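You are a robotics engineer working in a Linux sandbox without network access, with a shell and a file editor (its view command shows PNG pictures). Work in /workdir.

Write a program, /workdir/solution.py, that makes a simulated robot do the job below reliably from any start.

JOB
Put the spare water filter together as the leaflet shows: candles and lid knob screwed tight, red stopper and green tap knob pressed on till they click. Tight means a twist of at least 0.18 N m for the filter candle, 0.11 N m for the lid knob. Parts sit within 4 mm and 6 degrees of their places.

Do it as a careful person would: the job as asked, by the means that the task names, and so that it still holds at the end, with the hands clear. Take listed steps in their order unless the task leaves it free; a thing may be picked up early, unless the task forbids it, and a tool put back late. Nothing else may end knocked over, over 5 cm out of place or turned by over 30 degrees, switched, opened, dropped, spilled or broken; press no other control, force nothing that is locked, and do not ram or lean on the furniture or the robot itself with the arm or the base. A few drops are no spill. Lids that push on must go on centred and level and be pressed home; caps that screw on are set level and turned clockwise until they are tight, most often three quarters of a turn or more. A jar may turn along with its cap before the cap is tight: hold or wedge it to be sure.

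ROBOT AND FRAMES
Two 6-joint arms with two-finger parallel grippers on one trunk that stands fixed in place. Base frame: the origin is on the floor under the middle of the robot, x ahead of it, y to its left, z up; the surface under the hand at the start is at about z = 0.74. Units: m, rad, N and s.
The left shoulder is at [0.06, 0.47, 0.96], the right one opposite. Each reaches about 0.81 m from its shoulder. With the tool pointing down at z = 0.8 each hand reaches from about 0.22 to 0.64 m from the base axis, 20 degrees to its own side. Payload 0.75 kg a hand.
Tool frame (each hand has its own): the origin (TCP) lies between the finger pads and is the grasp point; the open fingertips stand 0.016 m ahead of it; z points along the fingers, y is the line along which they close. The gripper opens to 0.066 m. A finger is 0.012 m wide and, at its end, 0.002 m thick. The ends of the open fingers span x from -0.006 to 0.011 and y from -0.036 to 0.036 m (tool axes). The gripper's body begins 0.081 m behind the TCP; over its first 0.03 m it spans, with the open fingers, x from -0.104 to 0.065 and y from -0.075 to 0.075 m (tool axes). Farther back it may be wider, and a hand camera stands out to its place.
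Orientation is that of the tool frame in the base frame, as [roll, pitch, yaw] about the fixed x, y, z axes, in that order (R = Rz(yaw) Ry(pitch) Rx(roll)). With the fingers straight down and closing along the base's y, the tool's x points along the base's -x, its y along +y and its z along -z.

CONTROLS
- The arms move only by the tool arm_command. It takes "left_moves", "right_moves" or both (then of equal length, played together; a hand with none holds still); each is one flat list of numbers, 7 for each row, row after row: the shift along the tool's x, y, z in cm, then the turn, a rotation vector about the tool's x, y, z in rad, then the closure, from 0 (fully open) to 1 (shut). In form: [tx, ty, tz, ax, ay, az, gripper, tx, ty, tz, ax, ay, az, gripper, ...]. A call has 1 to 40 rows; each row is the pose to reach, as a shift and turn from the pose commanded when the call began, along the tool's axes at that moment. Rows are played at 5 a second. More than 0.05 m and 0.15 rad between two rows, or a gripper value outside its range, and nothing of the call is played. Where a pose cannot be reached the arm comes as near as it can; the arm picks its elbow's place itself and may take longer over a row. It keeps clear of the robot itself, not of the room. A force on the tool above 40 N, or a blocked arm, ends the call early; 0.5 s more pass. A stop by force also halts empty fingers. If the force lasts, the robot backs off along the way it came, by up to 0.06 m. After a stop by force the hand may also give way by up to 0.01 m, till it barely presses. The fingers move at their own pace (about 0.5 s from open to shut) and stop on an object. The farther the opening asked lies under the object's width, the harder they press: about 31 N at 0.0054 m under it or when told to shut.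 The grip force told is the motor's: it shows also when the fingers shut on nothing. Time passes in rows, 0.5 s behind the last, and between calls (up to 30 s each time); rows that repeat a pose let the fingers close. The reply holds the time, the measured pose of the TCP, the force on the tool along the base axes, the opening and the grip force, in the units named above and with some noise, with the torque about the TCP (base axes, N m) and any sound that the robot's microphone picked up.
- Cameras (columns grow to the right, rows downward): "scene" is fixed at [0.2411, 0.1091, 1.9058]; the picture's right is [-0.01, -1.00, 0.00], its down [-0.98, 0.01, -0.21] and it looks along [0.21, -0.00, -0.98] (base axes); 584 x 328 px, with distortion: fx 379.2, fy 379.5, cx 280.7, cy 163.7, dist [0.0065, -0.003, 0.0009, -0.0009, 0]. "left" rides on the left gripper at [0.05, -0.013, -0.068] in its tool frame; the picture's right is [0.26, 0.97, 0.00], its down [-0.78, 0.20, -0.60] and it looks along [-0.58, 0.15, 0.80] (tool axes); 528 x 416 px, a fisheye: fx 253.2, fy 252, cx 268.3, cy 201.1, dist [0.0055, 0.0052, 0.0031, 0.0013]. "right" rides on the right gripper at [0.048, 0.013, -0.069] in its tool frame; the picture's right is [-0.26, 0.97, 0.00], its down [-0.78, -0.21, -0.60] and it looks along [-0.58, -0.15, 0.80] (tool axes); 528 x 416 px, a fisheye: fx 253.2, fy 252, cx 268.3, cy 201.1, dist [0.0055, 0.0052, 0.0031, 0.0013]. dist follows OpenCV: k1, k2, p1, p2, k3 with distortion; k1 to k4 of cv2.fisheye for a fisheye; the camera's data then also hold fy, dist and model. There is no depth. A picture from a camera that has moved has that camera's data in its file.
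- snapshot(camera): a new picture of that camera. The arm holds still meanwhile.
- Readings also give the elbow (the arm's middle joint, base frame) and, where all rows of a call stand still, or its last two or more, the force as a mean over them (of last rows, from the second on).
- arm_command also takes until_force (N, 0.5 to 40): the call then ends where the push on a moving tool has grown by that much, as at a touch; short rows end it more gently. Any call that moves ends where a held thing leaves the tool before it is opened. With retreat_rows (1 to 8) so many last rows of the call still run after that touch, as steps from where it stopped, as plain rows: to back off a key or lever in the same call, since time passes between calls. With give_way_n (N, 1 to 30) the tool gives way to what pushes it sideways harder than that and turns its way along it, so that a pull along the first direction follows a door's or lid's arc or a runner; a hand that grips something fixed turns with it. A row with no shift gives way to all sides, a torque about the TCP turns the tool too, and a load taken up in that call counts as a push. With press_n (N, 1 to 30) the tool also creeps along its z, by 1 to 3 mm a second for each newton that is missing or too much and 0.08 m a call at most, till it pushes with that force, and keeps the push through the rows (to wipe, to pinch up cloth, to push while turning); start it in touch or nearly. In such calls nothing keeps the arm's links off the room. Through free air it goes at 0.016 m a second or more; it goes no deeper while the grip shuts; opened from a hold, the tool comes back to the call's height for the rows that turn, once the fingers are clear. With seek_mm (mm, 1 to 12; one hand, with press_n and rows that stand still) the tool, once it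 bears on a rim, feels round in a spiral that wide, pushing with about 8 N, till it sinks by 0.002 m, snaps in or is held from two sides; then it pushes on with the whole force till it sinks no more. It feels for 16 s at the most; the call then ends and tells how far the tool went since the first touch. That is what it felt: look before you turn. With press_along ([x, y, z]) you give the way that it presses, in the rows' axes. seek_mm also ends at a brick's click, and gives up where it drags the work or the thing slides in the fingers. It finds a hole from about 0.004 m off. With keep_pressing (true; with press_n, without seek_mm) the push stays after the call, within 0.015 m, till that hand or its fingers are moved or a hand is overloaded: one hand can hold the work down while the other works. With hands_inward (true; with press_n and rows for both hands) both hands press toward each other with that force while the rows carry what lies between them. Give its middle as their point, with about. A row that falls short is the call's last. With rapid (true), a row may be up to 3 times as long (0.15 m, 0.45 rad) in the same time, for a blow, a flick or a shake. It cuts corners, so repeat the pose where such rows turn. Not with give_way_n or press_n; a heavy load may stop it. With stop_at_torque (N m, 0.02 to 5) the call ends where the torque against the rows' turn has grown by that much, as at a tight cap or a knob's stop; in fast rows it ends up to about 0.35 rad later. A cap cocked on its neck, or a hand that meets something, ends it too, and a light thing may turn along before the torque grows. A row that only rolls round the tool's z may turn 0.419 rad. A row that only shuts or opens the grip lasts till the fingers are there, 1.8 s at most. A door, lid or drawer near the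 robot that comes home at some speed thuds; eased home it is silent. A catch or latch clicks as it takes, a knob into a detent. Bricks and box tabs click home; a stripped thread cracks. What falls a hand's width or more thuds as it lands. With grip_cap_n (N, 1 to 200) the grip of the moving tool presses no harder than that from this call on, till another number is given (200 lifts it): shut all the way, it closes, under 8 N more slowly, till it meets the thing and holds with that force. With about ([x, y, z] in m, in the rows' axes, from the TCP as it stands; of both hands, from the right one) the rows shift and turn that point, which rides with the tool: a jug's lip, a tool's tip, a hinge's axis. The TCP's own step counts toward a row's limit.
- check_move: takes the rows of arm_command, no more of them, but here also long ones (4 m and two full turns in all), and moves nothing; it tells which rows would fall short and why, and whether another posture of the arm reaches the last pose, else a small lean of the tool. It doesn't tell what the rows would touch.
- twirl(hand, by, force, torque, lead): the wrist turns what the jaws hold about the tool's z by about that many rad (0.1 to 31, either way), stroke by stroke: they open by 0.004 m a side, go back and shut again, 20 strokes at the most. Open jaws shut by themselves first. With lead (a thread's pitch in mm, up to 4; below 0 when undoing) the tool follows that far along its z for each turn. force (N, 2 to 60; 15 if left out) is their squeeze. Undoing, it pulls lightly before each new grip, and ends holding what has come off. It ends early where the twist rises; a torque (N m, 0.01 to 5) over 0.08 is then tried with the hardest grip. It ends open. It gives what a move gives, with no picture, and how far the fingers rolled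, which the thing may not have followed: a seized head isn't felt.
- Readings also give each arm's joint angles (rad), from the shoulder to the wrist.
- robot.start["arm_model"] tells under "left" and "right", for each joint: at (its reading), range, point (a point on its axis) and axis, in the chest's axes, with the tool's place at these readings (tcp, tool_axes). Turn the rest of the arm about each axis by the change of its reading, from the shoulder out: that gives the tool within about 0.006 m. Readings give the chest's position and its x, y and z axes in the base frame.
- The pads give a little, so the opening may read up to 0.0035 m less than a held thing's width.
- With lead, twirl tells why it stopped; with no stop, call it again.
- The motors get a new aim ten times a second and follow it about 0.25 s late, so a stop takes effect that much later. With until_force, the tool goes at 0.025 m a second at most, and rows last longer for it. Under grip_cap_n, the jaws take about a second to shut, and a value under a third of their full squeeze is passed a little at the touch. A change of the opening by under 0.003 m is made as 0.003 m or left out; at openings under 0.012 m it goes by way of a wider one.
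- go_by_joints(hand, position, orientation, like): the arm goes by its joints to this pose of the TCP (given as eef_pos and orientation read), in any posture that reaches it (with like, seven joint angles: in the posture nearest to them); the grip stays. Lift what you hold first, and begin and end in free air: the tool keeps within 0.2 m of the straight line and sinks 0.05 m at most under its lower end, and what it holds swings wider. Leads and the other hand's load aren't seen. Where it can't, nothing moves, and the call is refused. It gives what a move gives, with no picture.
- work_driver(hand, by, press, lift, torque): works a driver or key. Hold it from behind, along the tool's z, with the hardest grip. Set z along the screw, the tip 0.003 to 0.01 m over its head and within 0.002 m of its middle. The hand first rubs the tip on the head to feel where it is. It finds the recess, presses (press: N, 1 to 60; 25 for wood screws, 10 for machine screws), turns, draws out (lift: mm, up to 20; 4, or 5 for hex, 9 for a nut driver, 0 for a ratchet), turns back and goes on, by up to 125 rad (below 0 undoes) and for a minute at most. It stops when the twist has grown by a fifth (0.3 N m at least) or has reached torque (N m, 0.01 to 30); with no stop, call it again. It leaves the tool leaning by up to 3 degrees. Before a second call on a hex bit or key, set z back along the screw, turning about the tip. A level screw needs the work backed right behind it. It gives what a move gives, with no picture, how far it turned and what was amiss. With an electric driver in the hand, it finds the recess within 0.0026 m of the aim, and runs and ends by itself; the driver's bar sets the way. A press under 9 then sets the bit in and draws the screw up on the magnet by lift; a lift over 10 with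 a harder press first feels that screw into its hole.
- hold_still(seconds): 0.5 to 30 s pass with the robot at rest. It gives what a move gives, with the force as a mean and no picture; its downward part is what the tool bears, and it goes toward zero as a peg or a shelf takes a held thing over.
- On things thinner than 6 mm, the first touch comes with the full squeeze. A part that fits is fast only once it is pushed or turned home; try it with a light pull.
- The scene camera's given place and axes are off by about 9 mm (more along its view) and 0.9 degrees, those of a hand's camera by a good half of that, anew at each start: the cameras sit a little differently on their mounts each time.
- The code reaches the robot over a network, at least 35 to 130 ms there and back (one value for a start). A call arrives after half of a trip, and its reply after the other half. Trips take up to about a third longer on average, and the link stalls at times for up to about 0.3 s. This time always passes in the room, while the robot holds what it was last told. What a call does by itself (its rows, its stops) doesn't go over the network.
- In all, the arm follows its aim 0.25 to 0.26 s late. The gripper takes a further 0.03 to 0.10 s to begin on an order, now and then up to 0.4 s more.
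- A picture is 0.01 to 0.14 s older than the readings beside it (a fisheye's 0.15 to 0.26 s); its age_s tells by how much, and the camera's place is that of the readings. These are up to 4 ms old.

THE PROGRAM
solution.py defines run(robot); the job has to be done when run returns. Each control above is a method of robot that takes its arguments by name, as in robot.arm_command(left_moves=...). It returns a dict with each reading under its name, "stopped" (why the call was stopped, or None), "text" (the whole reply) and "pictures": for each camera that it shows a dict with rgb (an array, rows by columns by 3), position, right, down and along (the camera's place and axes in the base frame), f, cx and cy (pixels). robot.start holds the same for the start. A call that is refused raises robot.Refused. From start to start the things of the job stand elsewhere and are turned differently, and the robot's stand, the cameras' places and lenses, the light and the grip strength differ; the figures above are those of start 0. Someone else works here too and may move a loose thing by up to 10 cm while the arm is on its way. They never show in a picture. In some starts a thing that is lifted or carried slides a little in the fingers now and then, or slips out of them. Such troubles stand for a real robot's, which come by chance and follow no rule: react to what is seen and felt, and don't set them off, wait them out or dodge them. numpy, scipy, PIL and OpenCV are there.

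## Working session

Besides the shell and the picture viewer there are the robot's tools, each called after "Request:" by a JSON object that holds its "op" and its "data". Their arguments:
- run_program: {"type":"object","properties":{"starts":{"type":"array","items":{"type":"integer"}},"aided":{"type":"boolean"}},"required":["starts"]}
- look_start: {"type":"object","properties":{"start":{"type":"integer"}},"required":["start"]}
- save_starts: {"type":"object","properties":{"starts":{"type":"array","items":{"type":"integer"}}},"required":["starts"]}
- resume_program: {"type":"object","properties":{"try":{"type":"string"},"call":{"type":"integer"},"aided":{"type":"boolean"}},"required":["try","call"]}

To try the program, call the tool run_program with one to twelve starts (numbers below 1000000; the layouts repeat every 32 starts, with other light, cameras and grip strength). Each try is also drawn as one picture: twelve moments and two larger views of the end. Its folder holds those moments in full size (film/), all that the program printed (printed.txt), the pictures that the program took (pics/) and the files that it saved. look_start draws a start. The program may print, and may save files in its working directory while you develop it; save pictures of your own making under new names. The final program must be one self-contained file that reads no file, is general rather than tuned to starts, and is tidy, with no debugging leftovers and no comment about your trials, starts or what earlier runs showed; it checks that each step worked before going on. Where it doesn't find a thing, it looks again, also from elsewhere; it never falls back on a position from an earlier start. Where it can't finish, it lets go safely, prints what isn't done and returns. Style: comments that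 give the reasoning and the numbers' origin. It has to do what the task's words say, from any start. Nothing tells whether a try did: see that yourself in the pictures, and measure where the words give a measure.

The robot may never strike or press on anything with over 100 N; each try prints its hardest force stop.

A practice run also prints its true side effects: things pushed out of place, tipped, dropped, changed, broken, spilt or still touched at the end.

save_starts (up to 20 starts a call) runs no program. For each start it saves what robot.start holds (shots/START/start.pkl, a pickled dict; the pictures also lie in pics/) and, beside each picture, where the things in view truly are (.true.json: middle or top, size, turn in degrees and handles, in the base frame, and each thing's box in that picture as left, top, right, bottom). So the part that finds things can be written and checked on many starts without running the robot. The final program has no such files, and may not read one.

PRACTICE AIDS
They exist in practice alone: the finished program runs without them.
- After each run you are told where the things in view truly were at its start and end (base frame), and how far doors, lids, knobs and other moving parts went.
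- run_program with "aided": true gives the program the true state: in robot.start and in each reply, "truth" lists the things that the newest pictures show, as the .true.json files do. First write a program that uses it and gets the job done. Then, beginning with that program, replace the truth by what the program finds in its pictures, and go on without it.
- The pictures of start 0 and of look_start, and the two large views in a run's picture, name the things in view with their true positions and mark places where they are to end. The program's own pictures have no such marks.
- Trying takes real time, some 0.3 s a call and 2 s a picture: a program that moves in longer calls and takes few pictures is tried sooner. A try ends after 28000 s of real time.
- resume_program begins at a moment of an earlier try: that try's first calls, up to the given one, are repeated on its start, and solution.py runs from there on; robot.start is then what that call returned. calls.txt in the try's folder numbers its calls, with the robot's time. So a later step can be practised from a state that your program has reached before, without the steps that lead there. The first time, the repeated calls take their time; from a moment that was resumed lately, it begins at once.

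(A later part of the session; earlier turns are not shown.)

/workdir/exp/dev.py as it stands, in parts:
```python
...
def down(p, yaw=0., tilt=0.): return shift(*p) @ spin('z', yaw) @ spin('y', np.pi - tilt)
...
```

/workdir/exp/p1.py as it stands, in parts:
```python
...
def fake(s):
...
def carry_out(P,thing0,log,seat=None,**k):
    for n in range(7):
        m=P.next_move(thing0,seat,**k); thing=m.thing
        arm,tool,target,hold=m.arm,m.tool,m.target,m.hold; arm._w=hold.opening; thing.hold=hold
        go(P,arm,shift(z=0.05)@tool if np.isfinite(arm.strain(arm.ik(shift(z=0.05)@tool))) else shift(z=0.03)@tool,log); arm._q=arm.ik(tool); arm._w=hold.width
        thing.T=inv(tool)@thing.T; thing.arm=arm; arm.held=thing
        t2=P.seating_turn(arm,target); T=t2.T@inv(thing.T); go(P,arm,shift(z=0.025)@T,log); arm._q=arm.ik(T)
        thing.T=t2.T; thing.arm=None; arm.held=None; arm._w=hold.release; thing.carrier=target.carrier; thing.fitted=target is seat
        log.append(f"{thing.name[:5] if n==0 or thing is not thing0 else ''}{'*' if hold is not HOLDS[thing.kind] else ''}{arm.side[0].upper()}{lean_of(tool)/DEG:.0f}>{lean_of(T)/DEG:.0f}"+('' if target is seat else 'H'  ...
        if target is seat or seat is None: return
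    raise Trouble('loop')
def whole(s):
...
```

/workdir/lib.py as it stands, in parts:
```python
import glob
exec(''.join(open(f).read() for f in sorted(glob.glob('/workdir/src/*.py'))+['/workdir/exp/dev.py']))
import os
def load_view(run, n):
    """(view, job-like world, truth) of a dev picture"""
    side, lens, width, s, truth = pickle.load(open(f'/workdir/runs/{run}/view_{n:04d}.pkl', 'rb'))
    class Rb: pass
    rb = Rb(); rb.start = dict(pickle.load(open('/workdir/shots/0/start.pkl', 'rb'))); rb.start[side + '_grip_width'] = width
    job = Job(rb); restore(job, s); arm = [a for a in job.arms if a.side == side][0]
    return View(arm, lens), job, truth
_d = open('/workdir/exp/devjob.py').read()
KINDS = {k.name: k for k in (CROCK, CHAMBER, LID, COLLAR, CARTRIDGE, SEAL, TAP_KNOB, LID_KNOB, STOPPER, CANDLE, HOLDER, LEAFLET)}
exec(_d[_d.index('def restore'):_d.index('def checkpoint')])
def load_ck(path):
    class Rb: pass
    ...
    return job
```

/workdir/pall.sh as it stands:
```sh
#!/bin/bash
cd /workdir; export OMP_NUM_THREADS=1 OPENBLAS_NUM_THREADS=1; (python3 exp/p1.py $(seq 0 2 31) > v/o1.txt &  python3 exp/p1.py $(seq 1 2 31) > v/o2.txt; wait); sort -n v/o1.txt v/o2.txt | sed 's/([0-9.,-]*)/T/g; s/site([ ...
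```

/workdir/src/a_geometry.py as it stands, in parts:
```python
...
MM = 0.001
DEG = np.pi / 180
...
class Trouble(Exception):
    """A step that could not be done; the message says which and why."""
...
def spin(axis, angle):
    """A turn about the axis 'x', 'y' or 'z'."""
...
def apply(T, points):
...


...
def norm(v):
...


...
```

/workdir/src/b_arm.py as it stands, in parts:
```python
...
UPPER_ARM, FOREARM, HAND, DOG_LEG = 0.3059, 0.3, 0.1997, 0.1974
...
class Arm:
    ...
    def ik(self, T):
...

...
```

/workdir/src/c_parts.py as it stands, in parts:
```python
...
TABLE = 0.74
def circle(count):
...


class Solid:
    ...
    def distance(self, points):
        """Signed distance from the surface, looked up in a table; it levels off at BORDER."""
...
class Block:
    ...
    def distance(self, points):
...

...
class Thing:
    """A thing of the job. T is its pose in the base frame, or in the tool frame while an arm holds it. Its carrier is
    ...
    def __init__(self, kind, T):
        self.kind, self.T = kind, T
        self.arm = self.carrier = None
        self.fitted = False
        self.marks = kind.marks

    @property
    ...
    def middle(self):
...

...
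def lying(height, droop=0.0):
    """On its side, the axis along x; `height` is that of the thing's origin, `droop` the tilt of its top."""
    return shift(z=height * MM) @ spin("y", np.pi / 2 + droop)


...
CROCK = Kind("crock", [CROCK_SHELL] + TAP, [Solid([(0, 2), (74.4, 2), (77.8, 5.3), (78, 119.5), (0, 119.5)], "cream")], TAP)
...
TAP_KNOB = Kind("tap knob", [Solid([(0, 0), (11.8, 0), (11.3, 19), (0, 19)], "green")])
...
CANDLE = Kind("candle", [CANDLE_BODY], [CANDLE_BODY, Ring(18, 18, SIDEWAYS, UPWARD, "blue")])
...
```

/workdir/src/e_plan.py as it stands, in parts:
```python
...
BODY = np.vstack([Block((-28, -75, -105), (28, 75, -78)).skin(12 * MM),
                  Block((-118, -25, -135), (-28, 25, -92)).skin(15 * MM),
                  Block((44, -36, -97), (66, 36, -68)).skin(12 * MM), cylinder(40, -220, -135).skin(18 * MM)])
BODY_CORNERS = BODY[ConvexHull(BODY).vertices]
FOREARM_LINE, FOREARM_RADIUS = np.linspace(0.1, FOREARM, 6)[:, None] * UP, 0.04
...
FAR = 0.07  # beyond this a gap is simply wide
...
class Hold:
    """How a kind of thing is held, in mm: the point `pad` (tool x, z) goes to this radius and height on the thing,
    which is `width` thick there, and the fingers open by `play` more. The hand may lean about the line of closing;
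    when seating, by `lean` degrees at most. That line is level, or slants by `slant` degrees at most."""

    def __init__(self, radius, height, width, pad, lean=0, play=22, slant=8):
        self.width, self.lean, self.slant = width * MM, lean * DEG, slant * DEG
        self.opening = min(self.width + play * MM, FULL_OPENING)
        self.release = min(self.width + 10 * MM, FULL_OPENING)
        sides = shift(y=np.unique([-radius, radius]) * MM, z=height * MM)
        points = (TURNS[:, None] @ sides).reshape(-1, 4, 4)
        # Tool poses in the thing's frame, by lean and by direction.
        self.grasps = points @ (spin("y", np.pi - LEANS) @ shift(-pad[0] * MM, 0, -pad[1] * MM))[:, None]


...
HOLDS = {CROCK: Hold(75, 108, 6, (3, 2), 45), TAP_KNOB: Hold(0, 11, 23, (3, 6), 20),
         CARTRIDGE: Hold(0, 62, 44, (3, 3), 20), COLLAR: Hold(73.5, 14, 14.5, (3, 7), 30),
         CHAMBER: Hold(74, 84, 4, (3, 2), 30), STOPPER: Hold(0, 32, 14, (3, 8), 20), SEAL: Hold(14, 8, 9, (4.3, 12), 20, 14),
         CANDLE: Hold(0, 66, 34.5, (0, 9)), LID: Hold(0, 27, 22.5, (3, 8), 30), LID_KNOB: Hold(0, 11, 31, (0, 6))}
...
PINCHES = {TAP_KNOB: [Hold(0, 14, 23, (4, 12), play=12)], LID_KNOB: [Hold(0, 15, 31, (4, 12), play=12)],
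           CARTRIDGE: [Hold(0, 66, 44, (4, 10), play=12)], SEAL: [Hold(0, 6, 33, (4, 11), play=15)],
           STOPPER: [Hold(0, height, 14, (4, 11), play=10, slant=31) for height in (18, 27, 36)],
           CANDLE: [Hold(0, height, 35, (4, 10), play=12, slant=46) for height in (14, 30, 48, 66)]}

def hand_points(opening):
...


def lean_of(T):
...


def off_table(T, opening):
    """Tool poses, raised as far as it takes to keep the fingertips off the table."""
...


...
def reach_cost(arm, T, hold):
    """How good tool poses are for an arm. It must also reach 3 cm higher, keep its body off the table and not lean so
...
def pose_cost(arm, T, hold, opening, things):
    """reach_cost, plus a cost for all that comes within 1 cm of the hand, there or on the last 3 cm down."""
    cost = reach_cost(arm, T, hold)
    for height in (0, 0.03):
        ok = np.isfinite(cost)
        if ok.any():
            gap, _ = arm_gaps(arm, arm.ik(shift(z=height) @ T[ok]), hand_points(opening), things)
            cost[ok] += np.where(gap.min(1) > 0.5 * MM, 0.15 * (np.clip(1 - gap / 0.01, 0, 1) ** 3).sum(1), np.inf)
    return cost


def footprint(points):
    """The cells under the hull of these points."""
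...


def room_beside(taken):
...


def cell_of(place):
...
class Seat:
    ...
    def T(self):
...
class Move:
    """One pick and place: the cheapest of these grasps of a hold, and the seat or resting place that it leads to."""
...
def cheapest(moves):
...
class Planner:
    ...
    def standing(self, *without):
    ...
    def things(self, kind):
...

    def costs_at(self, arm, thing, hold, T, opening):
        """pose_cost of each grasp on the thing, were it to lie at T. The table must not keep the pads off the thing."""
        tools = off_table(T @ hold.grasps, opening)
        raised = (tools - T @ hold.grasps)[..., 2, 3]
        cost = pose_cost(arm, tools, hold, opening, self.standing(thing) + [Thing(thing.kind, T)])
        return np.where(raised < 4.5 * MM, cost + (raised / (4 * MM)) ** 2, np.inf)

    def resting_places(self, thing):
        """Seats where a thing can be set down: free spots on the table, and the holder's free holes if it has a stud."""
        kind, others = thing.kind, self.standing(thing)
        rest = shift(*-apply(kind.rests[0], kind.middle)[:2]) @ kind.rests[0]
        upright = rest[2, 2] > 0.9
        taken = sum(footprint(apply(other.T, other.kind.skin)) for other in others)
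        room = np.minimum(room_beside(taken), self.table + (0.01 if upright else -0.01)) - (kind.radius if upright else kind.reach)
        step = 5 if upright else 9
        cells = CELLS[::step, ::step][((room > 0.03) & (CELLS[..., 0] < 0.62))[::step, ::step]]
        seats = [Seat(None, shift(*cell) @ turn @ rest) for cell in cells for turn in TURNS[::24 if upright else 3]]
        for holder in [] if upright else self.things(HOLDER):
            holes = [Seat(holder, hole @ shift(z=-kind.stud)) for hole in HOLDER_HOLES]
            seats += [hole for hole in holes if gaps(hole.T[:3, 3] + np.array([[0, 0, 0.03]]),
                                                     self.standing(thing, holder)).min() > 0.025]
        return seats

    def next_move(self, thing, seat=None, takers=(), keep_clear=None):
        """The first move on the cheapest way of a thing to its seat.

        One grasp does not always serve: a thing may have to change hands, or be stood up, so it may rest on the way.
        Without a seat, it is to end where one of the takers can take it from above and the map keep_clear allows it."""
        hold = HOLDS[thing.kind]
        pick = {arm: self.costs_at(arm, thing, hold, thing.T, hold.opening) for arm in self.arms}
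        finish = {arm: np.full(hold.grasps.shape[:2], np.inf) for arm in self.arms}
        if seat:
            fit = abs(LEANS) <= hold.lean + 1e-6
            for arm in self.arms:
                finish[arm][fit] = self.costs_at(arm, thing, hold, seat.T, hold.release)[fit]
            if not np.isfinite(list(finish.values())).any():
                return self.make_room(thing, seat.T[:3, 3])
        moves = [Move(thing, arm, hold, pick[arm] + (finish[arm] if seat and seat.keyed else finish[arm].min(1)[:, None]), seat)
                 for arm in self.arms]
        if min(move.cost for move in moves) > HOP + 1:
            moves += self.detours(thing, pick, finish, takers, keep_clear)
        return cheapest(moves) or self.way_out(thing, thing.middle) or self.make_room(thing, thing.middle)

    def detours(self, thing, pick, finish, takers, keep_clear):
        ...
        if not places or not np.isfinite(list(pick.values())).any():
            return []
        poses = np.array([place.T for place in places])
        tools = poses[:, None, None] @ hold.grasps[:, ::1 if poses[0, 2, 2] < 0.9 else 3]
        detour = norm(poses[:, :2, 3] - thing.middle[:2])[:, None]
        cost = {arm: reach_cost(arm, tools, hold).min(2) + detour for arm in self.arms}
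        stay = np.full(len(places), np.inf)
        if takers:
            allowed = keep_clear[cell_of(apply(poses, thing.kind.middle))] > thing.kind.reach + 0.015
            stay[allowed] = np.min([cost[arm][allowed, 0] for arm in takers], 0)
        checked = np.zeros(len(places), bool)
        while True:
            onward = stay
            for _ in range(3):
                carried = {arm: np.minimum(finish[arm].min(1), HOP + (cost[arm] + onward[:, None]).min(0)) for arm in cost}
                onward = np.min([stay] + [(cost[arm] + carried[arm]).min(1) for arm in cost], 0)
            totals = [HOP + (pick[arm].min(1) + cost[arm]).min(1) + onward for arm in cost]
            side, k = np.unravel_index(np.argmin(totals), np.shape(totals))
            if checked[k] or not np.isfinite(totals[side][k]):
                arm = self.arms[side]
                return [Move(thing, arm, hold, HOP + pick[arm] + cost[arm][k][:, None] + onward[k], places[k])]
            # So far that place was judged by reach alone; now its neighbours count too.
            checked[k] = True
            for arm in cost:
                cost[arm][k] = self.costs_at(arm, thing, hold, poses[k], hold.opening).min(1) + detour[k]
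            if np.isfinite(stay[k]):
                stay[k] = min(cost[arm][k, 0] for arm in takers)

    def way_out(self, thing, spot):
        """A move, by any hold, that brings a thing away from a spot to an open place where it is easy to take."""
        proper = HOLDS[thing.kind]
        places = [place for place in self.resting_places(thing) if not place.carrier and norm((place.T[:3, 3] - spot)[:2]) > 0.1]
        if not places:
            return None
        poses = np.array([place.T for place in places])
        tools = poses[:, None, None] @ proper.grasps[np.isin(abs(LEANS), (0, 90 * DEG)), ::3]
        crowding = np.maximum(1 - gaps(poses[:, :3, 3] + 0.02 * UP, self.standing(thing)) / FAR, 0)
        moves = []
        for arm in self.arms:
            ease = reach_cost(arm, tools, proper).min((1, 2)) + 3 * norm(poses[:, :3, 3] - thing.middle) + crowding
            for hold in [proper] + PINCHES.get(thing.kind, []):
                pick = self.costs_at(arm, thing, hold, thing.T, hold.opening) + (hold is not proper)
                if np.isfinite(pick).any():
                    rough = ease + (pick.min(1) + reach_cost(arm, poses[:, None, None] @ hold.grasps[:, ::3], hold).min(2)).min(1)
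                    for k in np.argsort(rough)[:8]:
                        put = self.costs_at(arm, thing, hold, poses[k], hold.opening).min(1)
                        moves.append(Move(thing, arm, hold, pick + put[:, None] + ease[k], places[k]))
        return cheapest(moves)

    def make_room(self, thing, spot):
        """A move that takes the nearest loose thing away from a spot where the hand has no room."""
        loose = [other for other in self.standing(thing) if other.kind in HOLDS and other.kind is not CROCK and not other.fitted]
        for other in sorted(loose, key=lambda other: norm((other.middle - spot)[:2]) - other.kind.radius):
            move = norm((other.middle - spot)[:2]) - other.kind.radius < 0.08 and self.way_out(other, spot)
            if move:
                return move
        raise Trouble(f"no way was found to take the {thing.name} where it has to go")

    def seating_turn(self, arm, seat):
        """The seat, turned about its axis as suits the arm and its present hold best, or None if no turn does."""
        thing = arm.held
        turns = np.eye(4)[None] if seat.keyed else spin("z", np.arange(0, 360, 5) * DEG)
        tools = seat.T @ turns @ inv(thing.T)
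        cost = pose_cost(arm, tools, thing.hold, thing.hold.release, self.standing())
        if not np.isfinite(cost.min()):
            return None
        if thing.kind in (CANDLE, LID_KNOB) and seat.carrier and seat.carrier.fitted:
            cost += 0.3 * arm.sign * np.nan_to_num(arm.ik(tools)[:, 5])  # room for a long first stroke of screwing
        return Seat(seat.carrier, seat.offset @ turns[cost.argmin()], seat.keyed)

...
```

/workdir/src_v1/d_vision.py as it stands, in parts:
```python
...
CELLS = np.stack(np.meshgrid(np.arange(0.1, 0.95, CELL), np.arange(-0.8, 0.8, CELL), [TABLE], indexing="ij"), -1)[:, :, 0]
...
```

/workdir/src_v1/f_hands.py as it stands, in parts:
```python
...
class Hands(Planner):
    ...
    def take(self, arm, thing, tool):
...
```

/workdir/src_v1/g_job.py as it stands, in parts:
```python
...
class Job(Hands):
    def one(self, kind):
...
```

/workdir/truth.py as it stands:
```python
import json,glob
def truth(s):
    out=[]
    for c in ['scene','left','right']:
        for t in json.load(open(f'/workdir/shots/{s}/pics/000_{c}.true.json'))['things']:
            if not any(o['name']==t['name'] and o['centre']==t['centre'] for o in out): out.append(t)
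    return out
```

```bash
cd /workdir && cat > exp/p4.py <<'EOF'
import sys; sys.argv=sys.argv[:1]
exec(open('exp/p1.py').read())
_nm=Planner.next_move
def nm(self,thing,seat=None,**k):
    m=_nm(self,thing,seat,**k); h=HOLDS[thing.kind]
    if thing.kind is WATCH:
        print(thing.name,thing.middle.round(3),'->',m.target.T[:3,3].round(3),m.arm.side,round(m.cost,1),'pick',[self.costs_at(a,thing,h,thing.T,h.opening).min(1)[:7].round(1) for a in self.arms], seat and [self.costs_at(a,thing,h,seat.T,h.release).min(1)[:7].round(1) for a in self.arms])
    return m
Planner.next_move=nm
WATCH=TAP_KNOB; whole(12)
WATCH=CANDLE; whole(15)
EOF
python3 exp/p4.py | cut -c1-300 | head -24
```

```text
tap knob [0.287 0.006 0.75 ] -> [0.38 0.24 0.74] left 3.5 pick [array([0. , 0. , 0. , 0.1, 0.1, 0.5, 0.5]), array([0. , 0. , 0. , 0.1, 0.1, 0.5, 0.5])] None
tap knob [0.38 0.24 0.75] -> [0.42 0.02 0.74] left 4.4 pick [array([0. , 0. , 0. , 0.1, 0.1, 0.5, 0.5]), array([inf, inf, inf, inf, inf, inf, inf])] [array([inf, inf, inf, inf, inf, inf, inf]), array([0.2, 0.3, 0.3, 0.3, 0.3, 0.7, 0.7])]
tap knob [0.42 0.02 0.75] -> [0.42 0.02 0.74] left 4.0 pick [array([0.1, 0.1, 0. , 0.1, 0.1, 0.5, 0.5]), array([inf, inf, inf, inf, inf, inf, inf])] [array([inf, inf, inf, inf, inf, inf, inf]), array([0.2, 0.3, 0.3, 0.3, 0.3, 0.7, 0.7])]
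tap knob [0.42 0.02 0.75] -> [0.42 0.02 0.74] left 4.0 pick [array([0.1, 0.1, 0. , 0.1, 0.1, 0.5, 0.5]), array([inf, inf, inf, inf, inf, inf, inf])] [array([inf, inf, inf, inf, inf, inf, inf]), array([0.2, 0.3, 0.3, 0.3, 0.3, 0.7, 0.7])]
tap knob [0.42 0.02 0.75] -> [0.42 0.02 0.74] left 4.0 pick [array([0.1, 0.1, 0. , 0.1, 0.1, 0.5, 0.5]), array([inf, inf, inf, inf, inf, inf, inf])] [array([inf, inf, inf, inf, inf, inf, inf]), array([0.2, 0.3, 0.3, 0.3, 0.3, 0.7, 0.7])]
tap knob [0.42 0.02 0.75] -> [0.42 0.02 0.74] left 4.0 pick [array([0.1, 0.1, 0. , 0.1, 0.1, 0.5, 0.5]), array([inf, inf, inf, inf, inf, inf, inf])] [array([inf, inf, inf, inf, inf, inf, inf]), array([0.2, 0.3, 0.3, 0.3, 0.3, 0.7, 0.7])]
tap knob [0.42 0.02 0.75] -> [0.42 0.02 0.74] left 4.0 pick [array([0.1, 0.1, 0. , 0.1, 0.1, 0.5, 0.5]), array([inf, inf, inf, inf, inf, inf, inf])] [array([inf, inf, inf, inf, inf, inf, inf]), array([0.2, 0.3, 0.3, 0.3, 0.3, 0.7, 0.7])]
tap knob [0.42 0.02 0.75] -> [0.42 0.02 0.74] left 4.0 pick [array([0.1, 0.1, 0. , 0.1, 0.1, 0.5, 0.5]), array([inf, inf, inf, inf, inf, inf, inf])] [array([inf, inf, inf, inf, inf, inf, inf]), array([0.2, 0.3, 0.3, 0.3, 0.3, 0.7, 0.7])]
12 10s site(0.29,-0.06|0.57,0.47) candlR32>60H tap kL0>0(0.38,0.24) lid kL5>5(0.34,0.02) lid kR0>0(0.60,-0.30) dragr0:0.21 tap kL5>5(0.42,0.02) L5>5(0.42,0.02) L5>5(0.42,0.02) L5>5(0.42,0.02) L5>5(0.42,0.02) L5>5(0.42,0.02) L5>5(0.42,0.02) !!! Trouble loop   File "<string>", line 51, in whole
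candle [0.326 0.119 0.757] -> [0.532 0.419 0.758] left 18.1 pick [array([inf, inf, inf, inf, inf, inf, inf]), array([inf, inf, inf, inf, inf, inf, inf])] None
candle [0.532 0.46  0.757] -> [ 0.453 -0.145  0.758] left 15.8 pick [array([inf, inf, inf, inf, inf, inf, inf]), array([inf, inf, inf, inf, inf, inf, inf])] None
candle [ 0.424 -0.116  0.757] -> [ 0.37  -0.347  0.747] right 8.2 pick [array([inf, inf, inf, inf, inf, inf, inf]), array([inf, inf, inf, inf, inf, inf, inf])] None
candle [ 0.32  -0.094  0.757] -> [ 0.417 -0.145  0.758] right 0.5 pick [array([inf, inf, inf, inf, inf, inf, inf]), array([inf, inf, inf, inf, inf, inf, inf])] None
candle [ 0.388 -0.116  0.757] -> [ 0.311 -0.044  0.758] right 0.3 pick [array([inf, inf, inf, inf, inf, inf, inf]), array([inf, inf, inf, inf, inf, inf, inf])] None
candle [ 0.352 -0.044  0.757] -> [ 0.417 -0.145  0.758] right 0.5 pick [array([inf, inf, inf, inf, inf, inf, inf]), array([inf, inf, inf, inf, inf, inf, inf])] None
candle [ 0.388 -0.116  0.757] -> [ 0.311 -0.044  0.758] right 0.3 pick [array([inf, inf, inf, inf, inf, inf, inf]), array([inf, inf, inf, inf, inf, inf, inf])] None
candle [ 0.352 -0.044  0.757] -> [ 0.417 -0.145  0.758] right 0.5 pick [array([inf, inf, inf, inf, inf, inf, inf]), array([inf, inf, inf, inf, inf, inf, inf])] None
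candle [ 0.388 -0.116  0.757] -> [ 0.311 -0.044  0.758] right 0.3 pick [array([inf, inf, inf, inf, inf, inf, inf]), array([inf, inf, inf, inf, inf, inf, inf])] None
candle [ 0.352 -0.044  0.757] -> [ 0.417 -0.145  0.758] right 0.5 pick [array([inf, inf, inf, inf, inf, inf, inf]), array([inf, inf, inf, inf, inf, inf, inf])] None
candle [ 0.388 -0.116  0.757] -> [ 0.311 -0.044  0.758] right 0.3 pick [array([inf, inf, inf, inf, inf, inf, inf]), array([inf, inf, inf, inf, inf, inf, inf])] None
candle [ 0.352 -0.044  0.757] -> [ 0.417 -0.145  0.758] right 0.5 pick [array([inf, inf, inf, inf, inf, inf, inf]), array([inf, inf, inf, inf, inf, inf, inf])] None
candle [ 0.388 -0.116  0.757] -> [ 0.311 -0.044  0.758] right 0.3 pick [array([inf, inf, inf, inf, inf, inf, inf]), array([inf, inf, inf, inf, inf, inf, inf])] None
candle [ 0.352 -0.044  0.757] -> [ 0.417 -0.145  0.758] right 0.5 pick [array([inf, inf, inf, inf, inf, inf, inf]), array([inf, inf, inf, inf, inf, inf, inf])] None
15 27s site(0.35,-0.08|0.62,0.48) candlL2>2(0.53,0.46)c18 candlL32>32(0.42,-0.12)c16 candlR42>50H candlR2>2(0.39,-0.12) candlR2>2(0.35,-0.04) candlR2>2(0.39,-0.12) candlR2>2(0.35,-0.04) candlR2>2(0.39,-0.12) candlR2>2(0.35,-0.04) candlR2>2(0.39,-0.12) candlR2>2(0.35,-0.04) candlR2>2(0.39,-0.12) cand
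```

```bash
cd /workdir && cat > exp/p4.py <<'EOF'
import sys; sys.argv=sys.argv[:1]
exec(open('exp/p1.py').read())
for s,kind in ((17,TAP_KNOB),(15,TAP_KNOB),(18,CANDLE),(20,CANDLE)):
    P=fake(s); a=P.arms[1]; t=max(P.things(kind),key=lambda t:norm(t.middle-a.shoulder))
    print(s,t.middle,np.degrees(np.arctan2(*(t.middle-a.shoulder)[1::-1])),'axis',np.degrees(np.arctan2(t.T[1,2],t.T[0,2])))
    for h in [HOLDS[kind]]+PINCHES[kind]:
        T=off_table(t.T@h.grasps,h.opening); raised=(T-t.T@h.grasps)[...,2,3]
        ok=(abs(T[...,2,1])<np.sin(h.slant))&(T[...,2,0]>-.75)&(apply(T,BODY_CORNERS)[...,2].min(-1)>TABLE+.008)&(raised<.0045)
        q=a.ik(T[ok]); w=norm(T[ok][:,:3,3]-HAND*T[ok][:,:3,2]-a.shoulder); k=w.argmin()
        print('  ',w[k].round(3),q[k].round(2),round(lean_of(T[ok][k])/DEG),reach_cost(a,T,h).min().round(1),pose_cost(a,T,h,h.opening,[t]).min().round(1),P.costs_at(a,t,h,t.T,h.opening).min().round(1))
EOF
python3 exp/p4.py | cut -c1-300 | head -34
```

```text
17 [ 0.698  -0.1261  0.7495] 28.326560544200728 axis 0.0
   0.586 [ 0.47  1.22  0.71  0.24  0.44 -0.32] 45 inf inf inf
   0.582 [ 0.47  1.18  0.76  0.25  0.42 -0.33] 45 3.3 3.4 inf
15 [ 0.6189 -0.042   0.7495] 37.441434730049465 axis 0.0
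   0.564 [ 0.66  1.11  0.95 -0.08  0.3   0.09] 45 2.3 2.3 inf
   0.56 [ 0.66  1.08  0.98 -0.08  0.29  0.1 ] 45 2.0 2.1 inf
18 [ 0.687  -0.083   0.7574] 31.683916950892737 axis 154.0
   0.662 [0.78  nan  nan  nan  nan  nan] 46 inf inf inf
   0.602 [ 0.47  1.36  0.42  0.35  0.58 -2.33] 47 inf inf inf
   0.608 [0.65  nan  nan  nan  nan  nan] 50 inf inf inf
   0.6 [ 0.68  1.34  0.48 -0.74  0.7   1.75] 50 3.7 4.7 inf
   0.593 [ 0.71  1.27  0.62 -0.82  0.67  1.86] 50 3.5 4.5 inf
20 [ 0.72   -0.179   0.7574] 23.79311849807581 axis 9.0
   0.751 [0.4 nan nan nan nan nan] 2 inf inf inf
   0.673 [0.21  nan  nan  nan  nan  nan] 45 inf inf inf
   0.689 [0.21  nan  nan  nan  nan  nan] 45 inf inf inf
   0.71 [0.27  nan  nan  nan  nan  nan] 30 inf inf inf
   0.728 [0.27  nan  nan  nan  nan  nan] 30 inf inf inf
```

```bash
cd /workdir && cat > ed.py <<'EOF'
def sub(path, old, new):
    s=open(path).read(); assert s.count(old)==1, (path, old[:50], s.count(old)); open(path,'w').write(s.replace(old,new))
def between(path, a, b, new):
    s=open(path).read(); i=s.index(a); j=s.index(b,i+1) if b else len(s); open(path,'w').write(s[:i]+new+s[j:])
A,B,C,D,P,H,J=['/workdir/src/'+n+'.py' for n in ('a_geometry','b_arm','c_parts','d_vision','e_plan','f_hands','g_job')]
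EOF
python3 - <<'EOF'
from ed import *
sub(P,'''when seating, by `lean` degrees at most. That line is level, or slants by `slant` degrees at most."""

    def __init__(self, radius, height, width, pad, lean=0, play=22, slant=8):''','''when seating, by `lean` degrees at most. That line is level, or slants by `slant` degrees at most. The hand comes
    from the thing's top end, or from its foot if `end` is 180."""

    def __init__(self, radius, height, width, pad, lean=0, play=22, slant=8, end=0):''')
sub(P,"z=height * MM)\n        points","z=height * MM) @ spin(\"x\", end * DEG)\n        points")
sub(P,"play=10, slant=31) for height in (18, 27, 36)]","play=10, slant=31, end=end) for height in (18, 27, 36) for end in (0, 180)]")
sub(P,"play=12, slant=46) for height in (14, 30, 48, 66)]","play=12, slant=46, end=end) for height in (14, 40, 66) for end in (0, 180)]")
sub(P,'''    """reach_cost, plus a cost for all that comes within 1 cm of the hand, there or on the last 3 cm down."""
    cost = reach_cost(arm, T, hold)
''','''    """reach_cost, plus a cost for all that comes within 1 cm of the hand, there or on the last 3 cm down. The
    gripper's body is known less exactly than the fingers, so it counts as 5 mm larger."""
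    cost = reach_cost(arm, T, hold)
''')
sub(P,'''hand_points(opening), things)
            cost[ok] +=''','''hand_points(opening), things)
            gap[:, -len(BODY) - len(FOREARM_LINE):] -= 5 * MM
            cost[ok] +=''')
sub(P,'''    def costs_at(self, arm, thing, hold, T, opening):''','''    def costs_at(self, arm, thing, hold, T, opening, without=None):''')
sub(P,"self.standing(thing) + [Thing(thing.kind, T)])","self.standing(thing, without) + [Thing(thing.kind, T)])")
sub(P,'''        """Seats where a thing can be set down: free spots on the table, and the holder's free holes if it has a stud."""''',
'''        """Seats where a thing can be set down: free spots on the table, and the holder's free holes if it has a stud.
        Spots where it has rested before are left out, so that no plan goes round in a circle."""''')
sub(P,'''        step = 5 if upright else 9
''','''        for spot in thing.rested:
            room[norm((CELLS - spot)[..., :2]) < 0.03] = 0
        step = 5 if upright else 9
''')
sub(C,'''        self.fitted = False
''','''        self.fitted = False
        self.rested = []
''')
sub(P,"return self.make_room(thing, seat.T[:3, 3])","return self.make_room(thing, seat.T, [hold])")
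sub(P,"return cheapest(moves) or self.way_out(thing, thing.middle) or self.make_room(thing, thing.middle)",
"""return (cheapest(moves) or self.way_out(thing, norm(CELLS - thing.middle) - 0.06)
                or self.make_room(thing, thing.T, [hold] + PINCHES.get(thing.kind, [])))""")
sub(P,"stay[allowed] = np.min([cost[arm][allowed, 0] for arm in takers], 0)","stay[allowed] = np.min([cost[arm][allowed].min(1) for arm in takers], 0)")
sub(P,"stay[k] = min(cost[arm][k, 0] for arm in takers)","stay[k] = min(cost[arm][k].min() for arm in takers)")
sub(P,"""            allowed = keep_clear[cell_of(apply(poses, thing.kind.middle))] > thing.kind.reach + 0.015
""","""            allowed = keep_clear[cell_of(apply(poses, thing.kind.middle))] > thing.kind.reach + 0.015
""")
sub(P,"where one of the takers can take it from above and","where one of the takers can take it and")
sub(P,'''    def way_out(self, thing, spot):
        """A move, by any hold, that brings a thing away from a spot to an open place where it is easy to take."""
        proper = HOLDS[thing.kind]
        places = [place for place in self.resting_places(thing) if not place.carrier and norm((place.T[:3, 3] - spot)[:2]) > 0.1]
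''','''    def way_out(self, thing, keep_clear):
        """A move, by any hold, to an open place where the thing is easy to take and the map keep_clear allows it."""
        proper = HOLDS[thing.kind]
        places = [place for place in self.resting_places(thing)
                  if not place.carrier and keep_clear[cell_of(apply(place.T, thing.kind.middle))] > thing.kind.reach + 0.015]
''')
between(P,'    def make_room(self','    def seating_turn','''    def make_room(self, thing, T, holds):
        """A move that takes away what keeps the hands from a thing at T; if no single thing does, the nearest one."""
        spot = apply(T, thing.kind.middle)
        loose = [other for other in self.standing(thing) if other.kind in HOLDS and other.kind is not CROCK and not other.fitted]
        loose = sorted((other.distance(spot[None])[0], k, other) for k, other in enumerate(loose))
        for _, _, other in (entry for entry in loose if entry[0] < FAR):
            best = cheapest(Move(Thing(thing.kind, T), arm, hold, self.costs_at(arm, thing, hold, T, hold.opening, other), None)
                            for arm in self.arms for hold in holds)
            move = best and self.way_out(other, room_beside(footprint(apply(best.tool, hand_points(best.hold.opening)))))
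            if move:
                return move
        move = loose and loose[0][0] < FAR and self.way_out(loose[0][2], norm(CELLS - spot) - 0.08)
        if not move:
            raise Trouble(f"no way was found to take the {thing.name} where it has to go")
        return move

''')
sub(P,"loose = sorted((other.distance(spot[None])[0], k, other) for k, other in enumerate(loose))\n        for _, _, other in (entry for entry in loose if entry[0] < FAR):",
"loose.sort(key=lambda other: norm(other.middle - spot) - other.kind.reach)\n        for other in loose[:4]:")
sub(P,"move = loose and loose[0][0] < FAR and self.way_out(loose[0][2], norm","move = loose and norm(loose[0].middle - spot) < 0.15 and self.way_out(loose[0], norm")
sub('exp/p1.py',"thing.fitted=target is seat","thing.fitted=target is seat; thing.rested.append(thing.middle)")
EOF
./pall.sh; grep -e '!!!' -e '\*' -e 'c[0-9]' v/o.txt | cut -c1-330; awk '{print $1":"NF-2}' v/o.txt | tr '\n' ' '
```

```text
0 28s  candlR2>2T stopp*R7>7T stoppR7>7T sealR20>20T lid kLT lid kR5>5T dragl20:0.30 tap kR20>20 cartrL10>10 collaL upperR10>10 stoppR7>7T R47>50H R5>5 sealR sealR candlR46>45H R candlR46>45H R lidL20>20 lid kR
1 23s  lid kLT lid kRT dragr0:0.16 tap kR10>10 cartrL10>10 collaL upperR10>10 stopp*R8>8T *R8>8T R7>7T R47>50H R5>5 sealR sealR candlR2>2T R46>45H R candlR2>2T R46>45H R lidL30>30 lid kR
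2 20s  candlR2>2T lid kLT lid kRT dragr10:0.22 tap kR5>5 cartrL10>10 collaL upperR stoppR47>50H R5>5 sealR seal*R30>30T R candlR42>50H R candlR46>45H R lidL20>20 lid kR
3 22s  candlR2>2T lid kL5>5T lid kR5>5T dragr0:0.12 tap k*R5>5T R cartrL collaL upperR stoppR7>7T R47>50H R5>5 sealR sealR candlR2>2T R46>45H R candlR42>50H R lidL10>10 lid kR
8 22s  tap kRT lid kLT lid kR5>5T dragr0:0.19 tap kR cartrL10>10 collaL upperR stopp*R8>9T R48>50H R5>5 sealR sealR candlR42>50H R candlR42>50H R lidR10>10 lid kR
9 22s  candlR2>2T lid kL5>5T dragr0:0.12 tap kR cartrL10>10 collaL upperR10>10 stopp*R17>9T R9>7T R47>50H R5>5 sealR sealR candlR42>50H R candlR2>2T R46>45H R lidL30>30 lid kR
10 47s  lid kLT lid kR5>5T dragr0:0.16 tap kR cartrL collaL upperR20>20 stopp*R8>8T R7>7T R47>50H R5>5 sealR sealR10>10T R candlR2>2T R46>45H R candlR46>45H R lidL10>10 lid kR
11 22s  lid kLT lid kR5>5T dragr0:0.15 tap kR5>5 cartrL20>20 collaL5>5 upperR stoppR7>7T R47>50H R5>5 sealR seal*R30>30T R candlR2>2T R46>45H R candlR46>45H R lidR10>10 lid kR
13 22s  candlR2>2T lid kLT lid kRT dragr5:0.20 tap kR5>5 cartrL10>10 collaL upperR stoppR7>7T R47>50H R5>5 sealR seal*R40>40T R candlR46>45H R candlR2>2T R46>45H R lidL30>30 lid kR
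15 9s  candlL2>2T candlL32>32T candlR2>2T candlR2>2T lid kLT lid kRT dragl20:0.21 !!! Trouble no way was found to take the tap knob where it has to go   File "<string>", line 1218, in next_move
16 20s  lid kL5>5T dragr0:0.11 tap kR20>20 cartrL10>10 collaL upperR stopp*R7>7T R7>7T R47>50H R5>5 seal*R30>30T R sealR candlR46>45H R candlR46>45H R lidL30>30 lid kR
17 24s  lid kLT lid kR5>5T dragl20:0.27 upperRT *R45>45T R cartrL5>5 collaL upperR5>5 stoppR7>7T R47>50H R5>5 seal*R35>35T R sealR candlR46>45H R candlR2>2T R46>45H R lidL20>20 lid kR
18 31s  candlR2>2T lid kLT lid kR5>5T dragl20:0.22 tap kL cartrL10>10 collaL upperR stoppR47>50H R5>5 sealR20>20T R sealR candlR42>50H R !!! Trouble no way was found to take the candle where it has to go   File "<string>", line 1218, in next_move
20 43s  candlR2>2T lid kLT lid kRT dragl20:0.28 tap kR20>20 cartrL10>10 collaL upperR stoppR7>7T R47>50H R5>5 sealR sealR20>20T R candl*R32>29T R2>2T R42>50H R candlR42>50H R lidL30>30 lid kR
24 30s  sealRT lid kLT lid kR5>5T dragl30:0.18 tap kR cartrL10>10 collaL upperR stoppR7>7T R47>50H R5>5 sealR sealR candlR32>60H R candl*R15>2T R47>45H R lidL30>30 lid kR
25 24s  candlR2>2T lid kLT lid kRT dragr5:0.21 tap kR cartrL collaL upperR stoppR7>7T R47>50H R5>5 sealR sealR candl*R15>2T R2>2T R47>45H R candlR46>45H R lidL10>10 lid kR
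28 23s  candlR2>2T lid kLT lid kRT dragr0:0.14 tap kR cartrR40>40T R collaL upperR stoppR7>7T R47>50H R5>5 seal*R30>30T R sealR candlR32>60H R candlR2>2T R46>45H R lidL20>20 lid kR
31 22s  lid kL5>5T lid kRT dragl5:0.22 tap kR cartrL collaL upperR10>10 stoppR47>50H R5>5 seal*R30>30T R sealR candlR42>50H R candlR42>50H R lidL10>10 lid kR
0:26 1:26 2:23 3:25 4:24 5:25 6:22 7:26 8:24 9:23 10:25 11:24 12:27 13:25 14:22 15:31 16:22 17:25 18:39 19:23 20:26 21:22 22:24 23:22 24:24 25:25 26:23 27:23 28:26 29:22 30:24 31:22 
```

```bash
cd /workdir; ls; ls src exp; wc -l src/*.py; cat mk.sh
```

```text
__pycache__
crops.py
ed.py
exp
lay.py
lg.sh
lib.py
mk.sh
mont.py
pall.sh
pics
runs
shots
solution.py
src
src_v1
start0
truth.py
v
exp:
ba.pkl
col.py
dev.py
devjob.py
e1.py
e10.py
e11.py
e12.py
e13.py
e2.py
e3.py
e4.py
e5.py
e6.py
e7.py
e8.py
e9.py
finger.pkl
lib0.py
m8.pkl
p1.py
p2.py
p3.py
p4.py
resume.txt
sight0.pkl
sight10.pkl
sight13.pkl
sight17.pkl
sight24.pkl
sight3.pkl
sight7.pkl
sight8.pkl
t1.py
t10.py
t11.py
t12.py
t13.py
t14.py
t15.py
t16.py
t17.py
t18.py
t19.py
t2.py
t20.py
t3.py
t4.py
t5.py
t6.py
t7.py
t8.py
t9.py
vis0.py

src:
a_geometry.py
b_arm.py
c_parts.py
d_vision.py
e_plan.py
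f_hands.py
g_job.py
   90 src/a_geometry.py
  258 src/b_arm.py
  244 src/c_parts.py
  416 src/d_vision.py
  442 src/e_plan.py
  236 src/f_hands.py
   51 src/g_job.py
 1737 total
#!/bin/bash
# mk.sh exp/eN.py : dev build ; mk.sh : final build
cd /workdir; if [ -n "$1" ]; then cat src/*.py exp/dev.py exp/devjob.py "$1" > solution.py; else cat src/*.py > solution.py; fi; python3 -m py_compile solution.py
```

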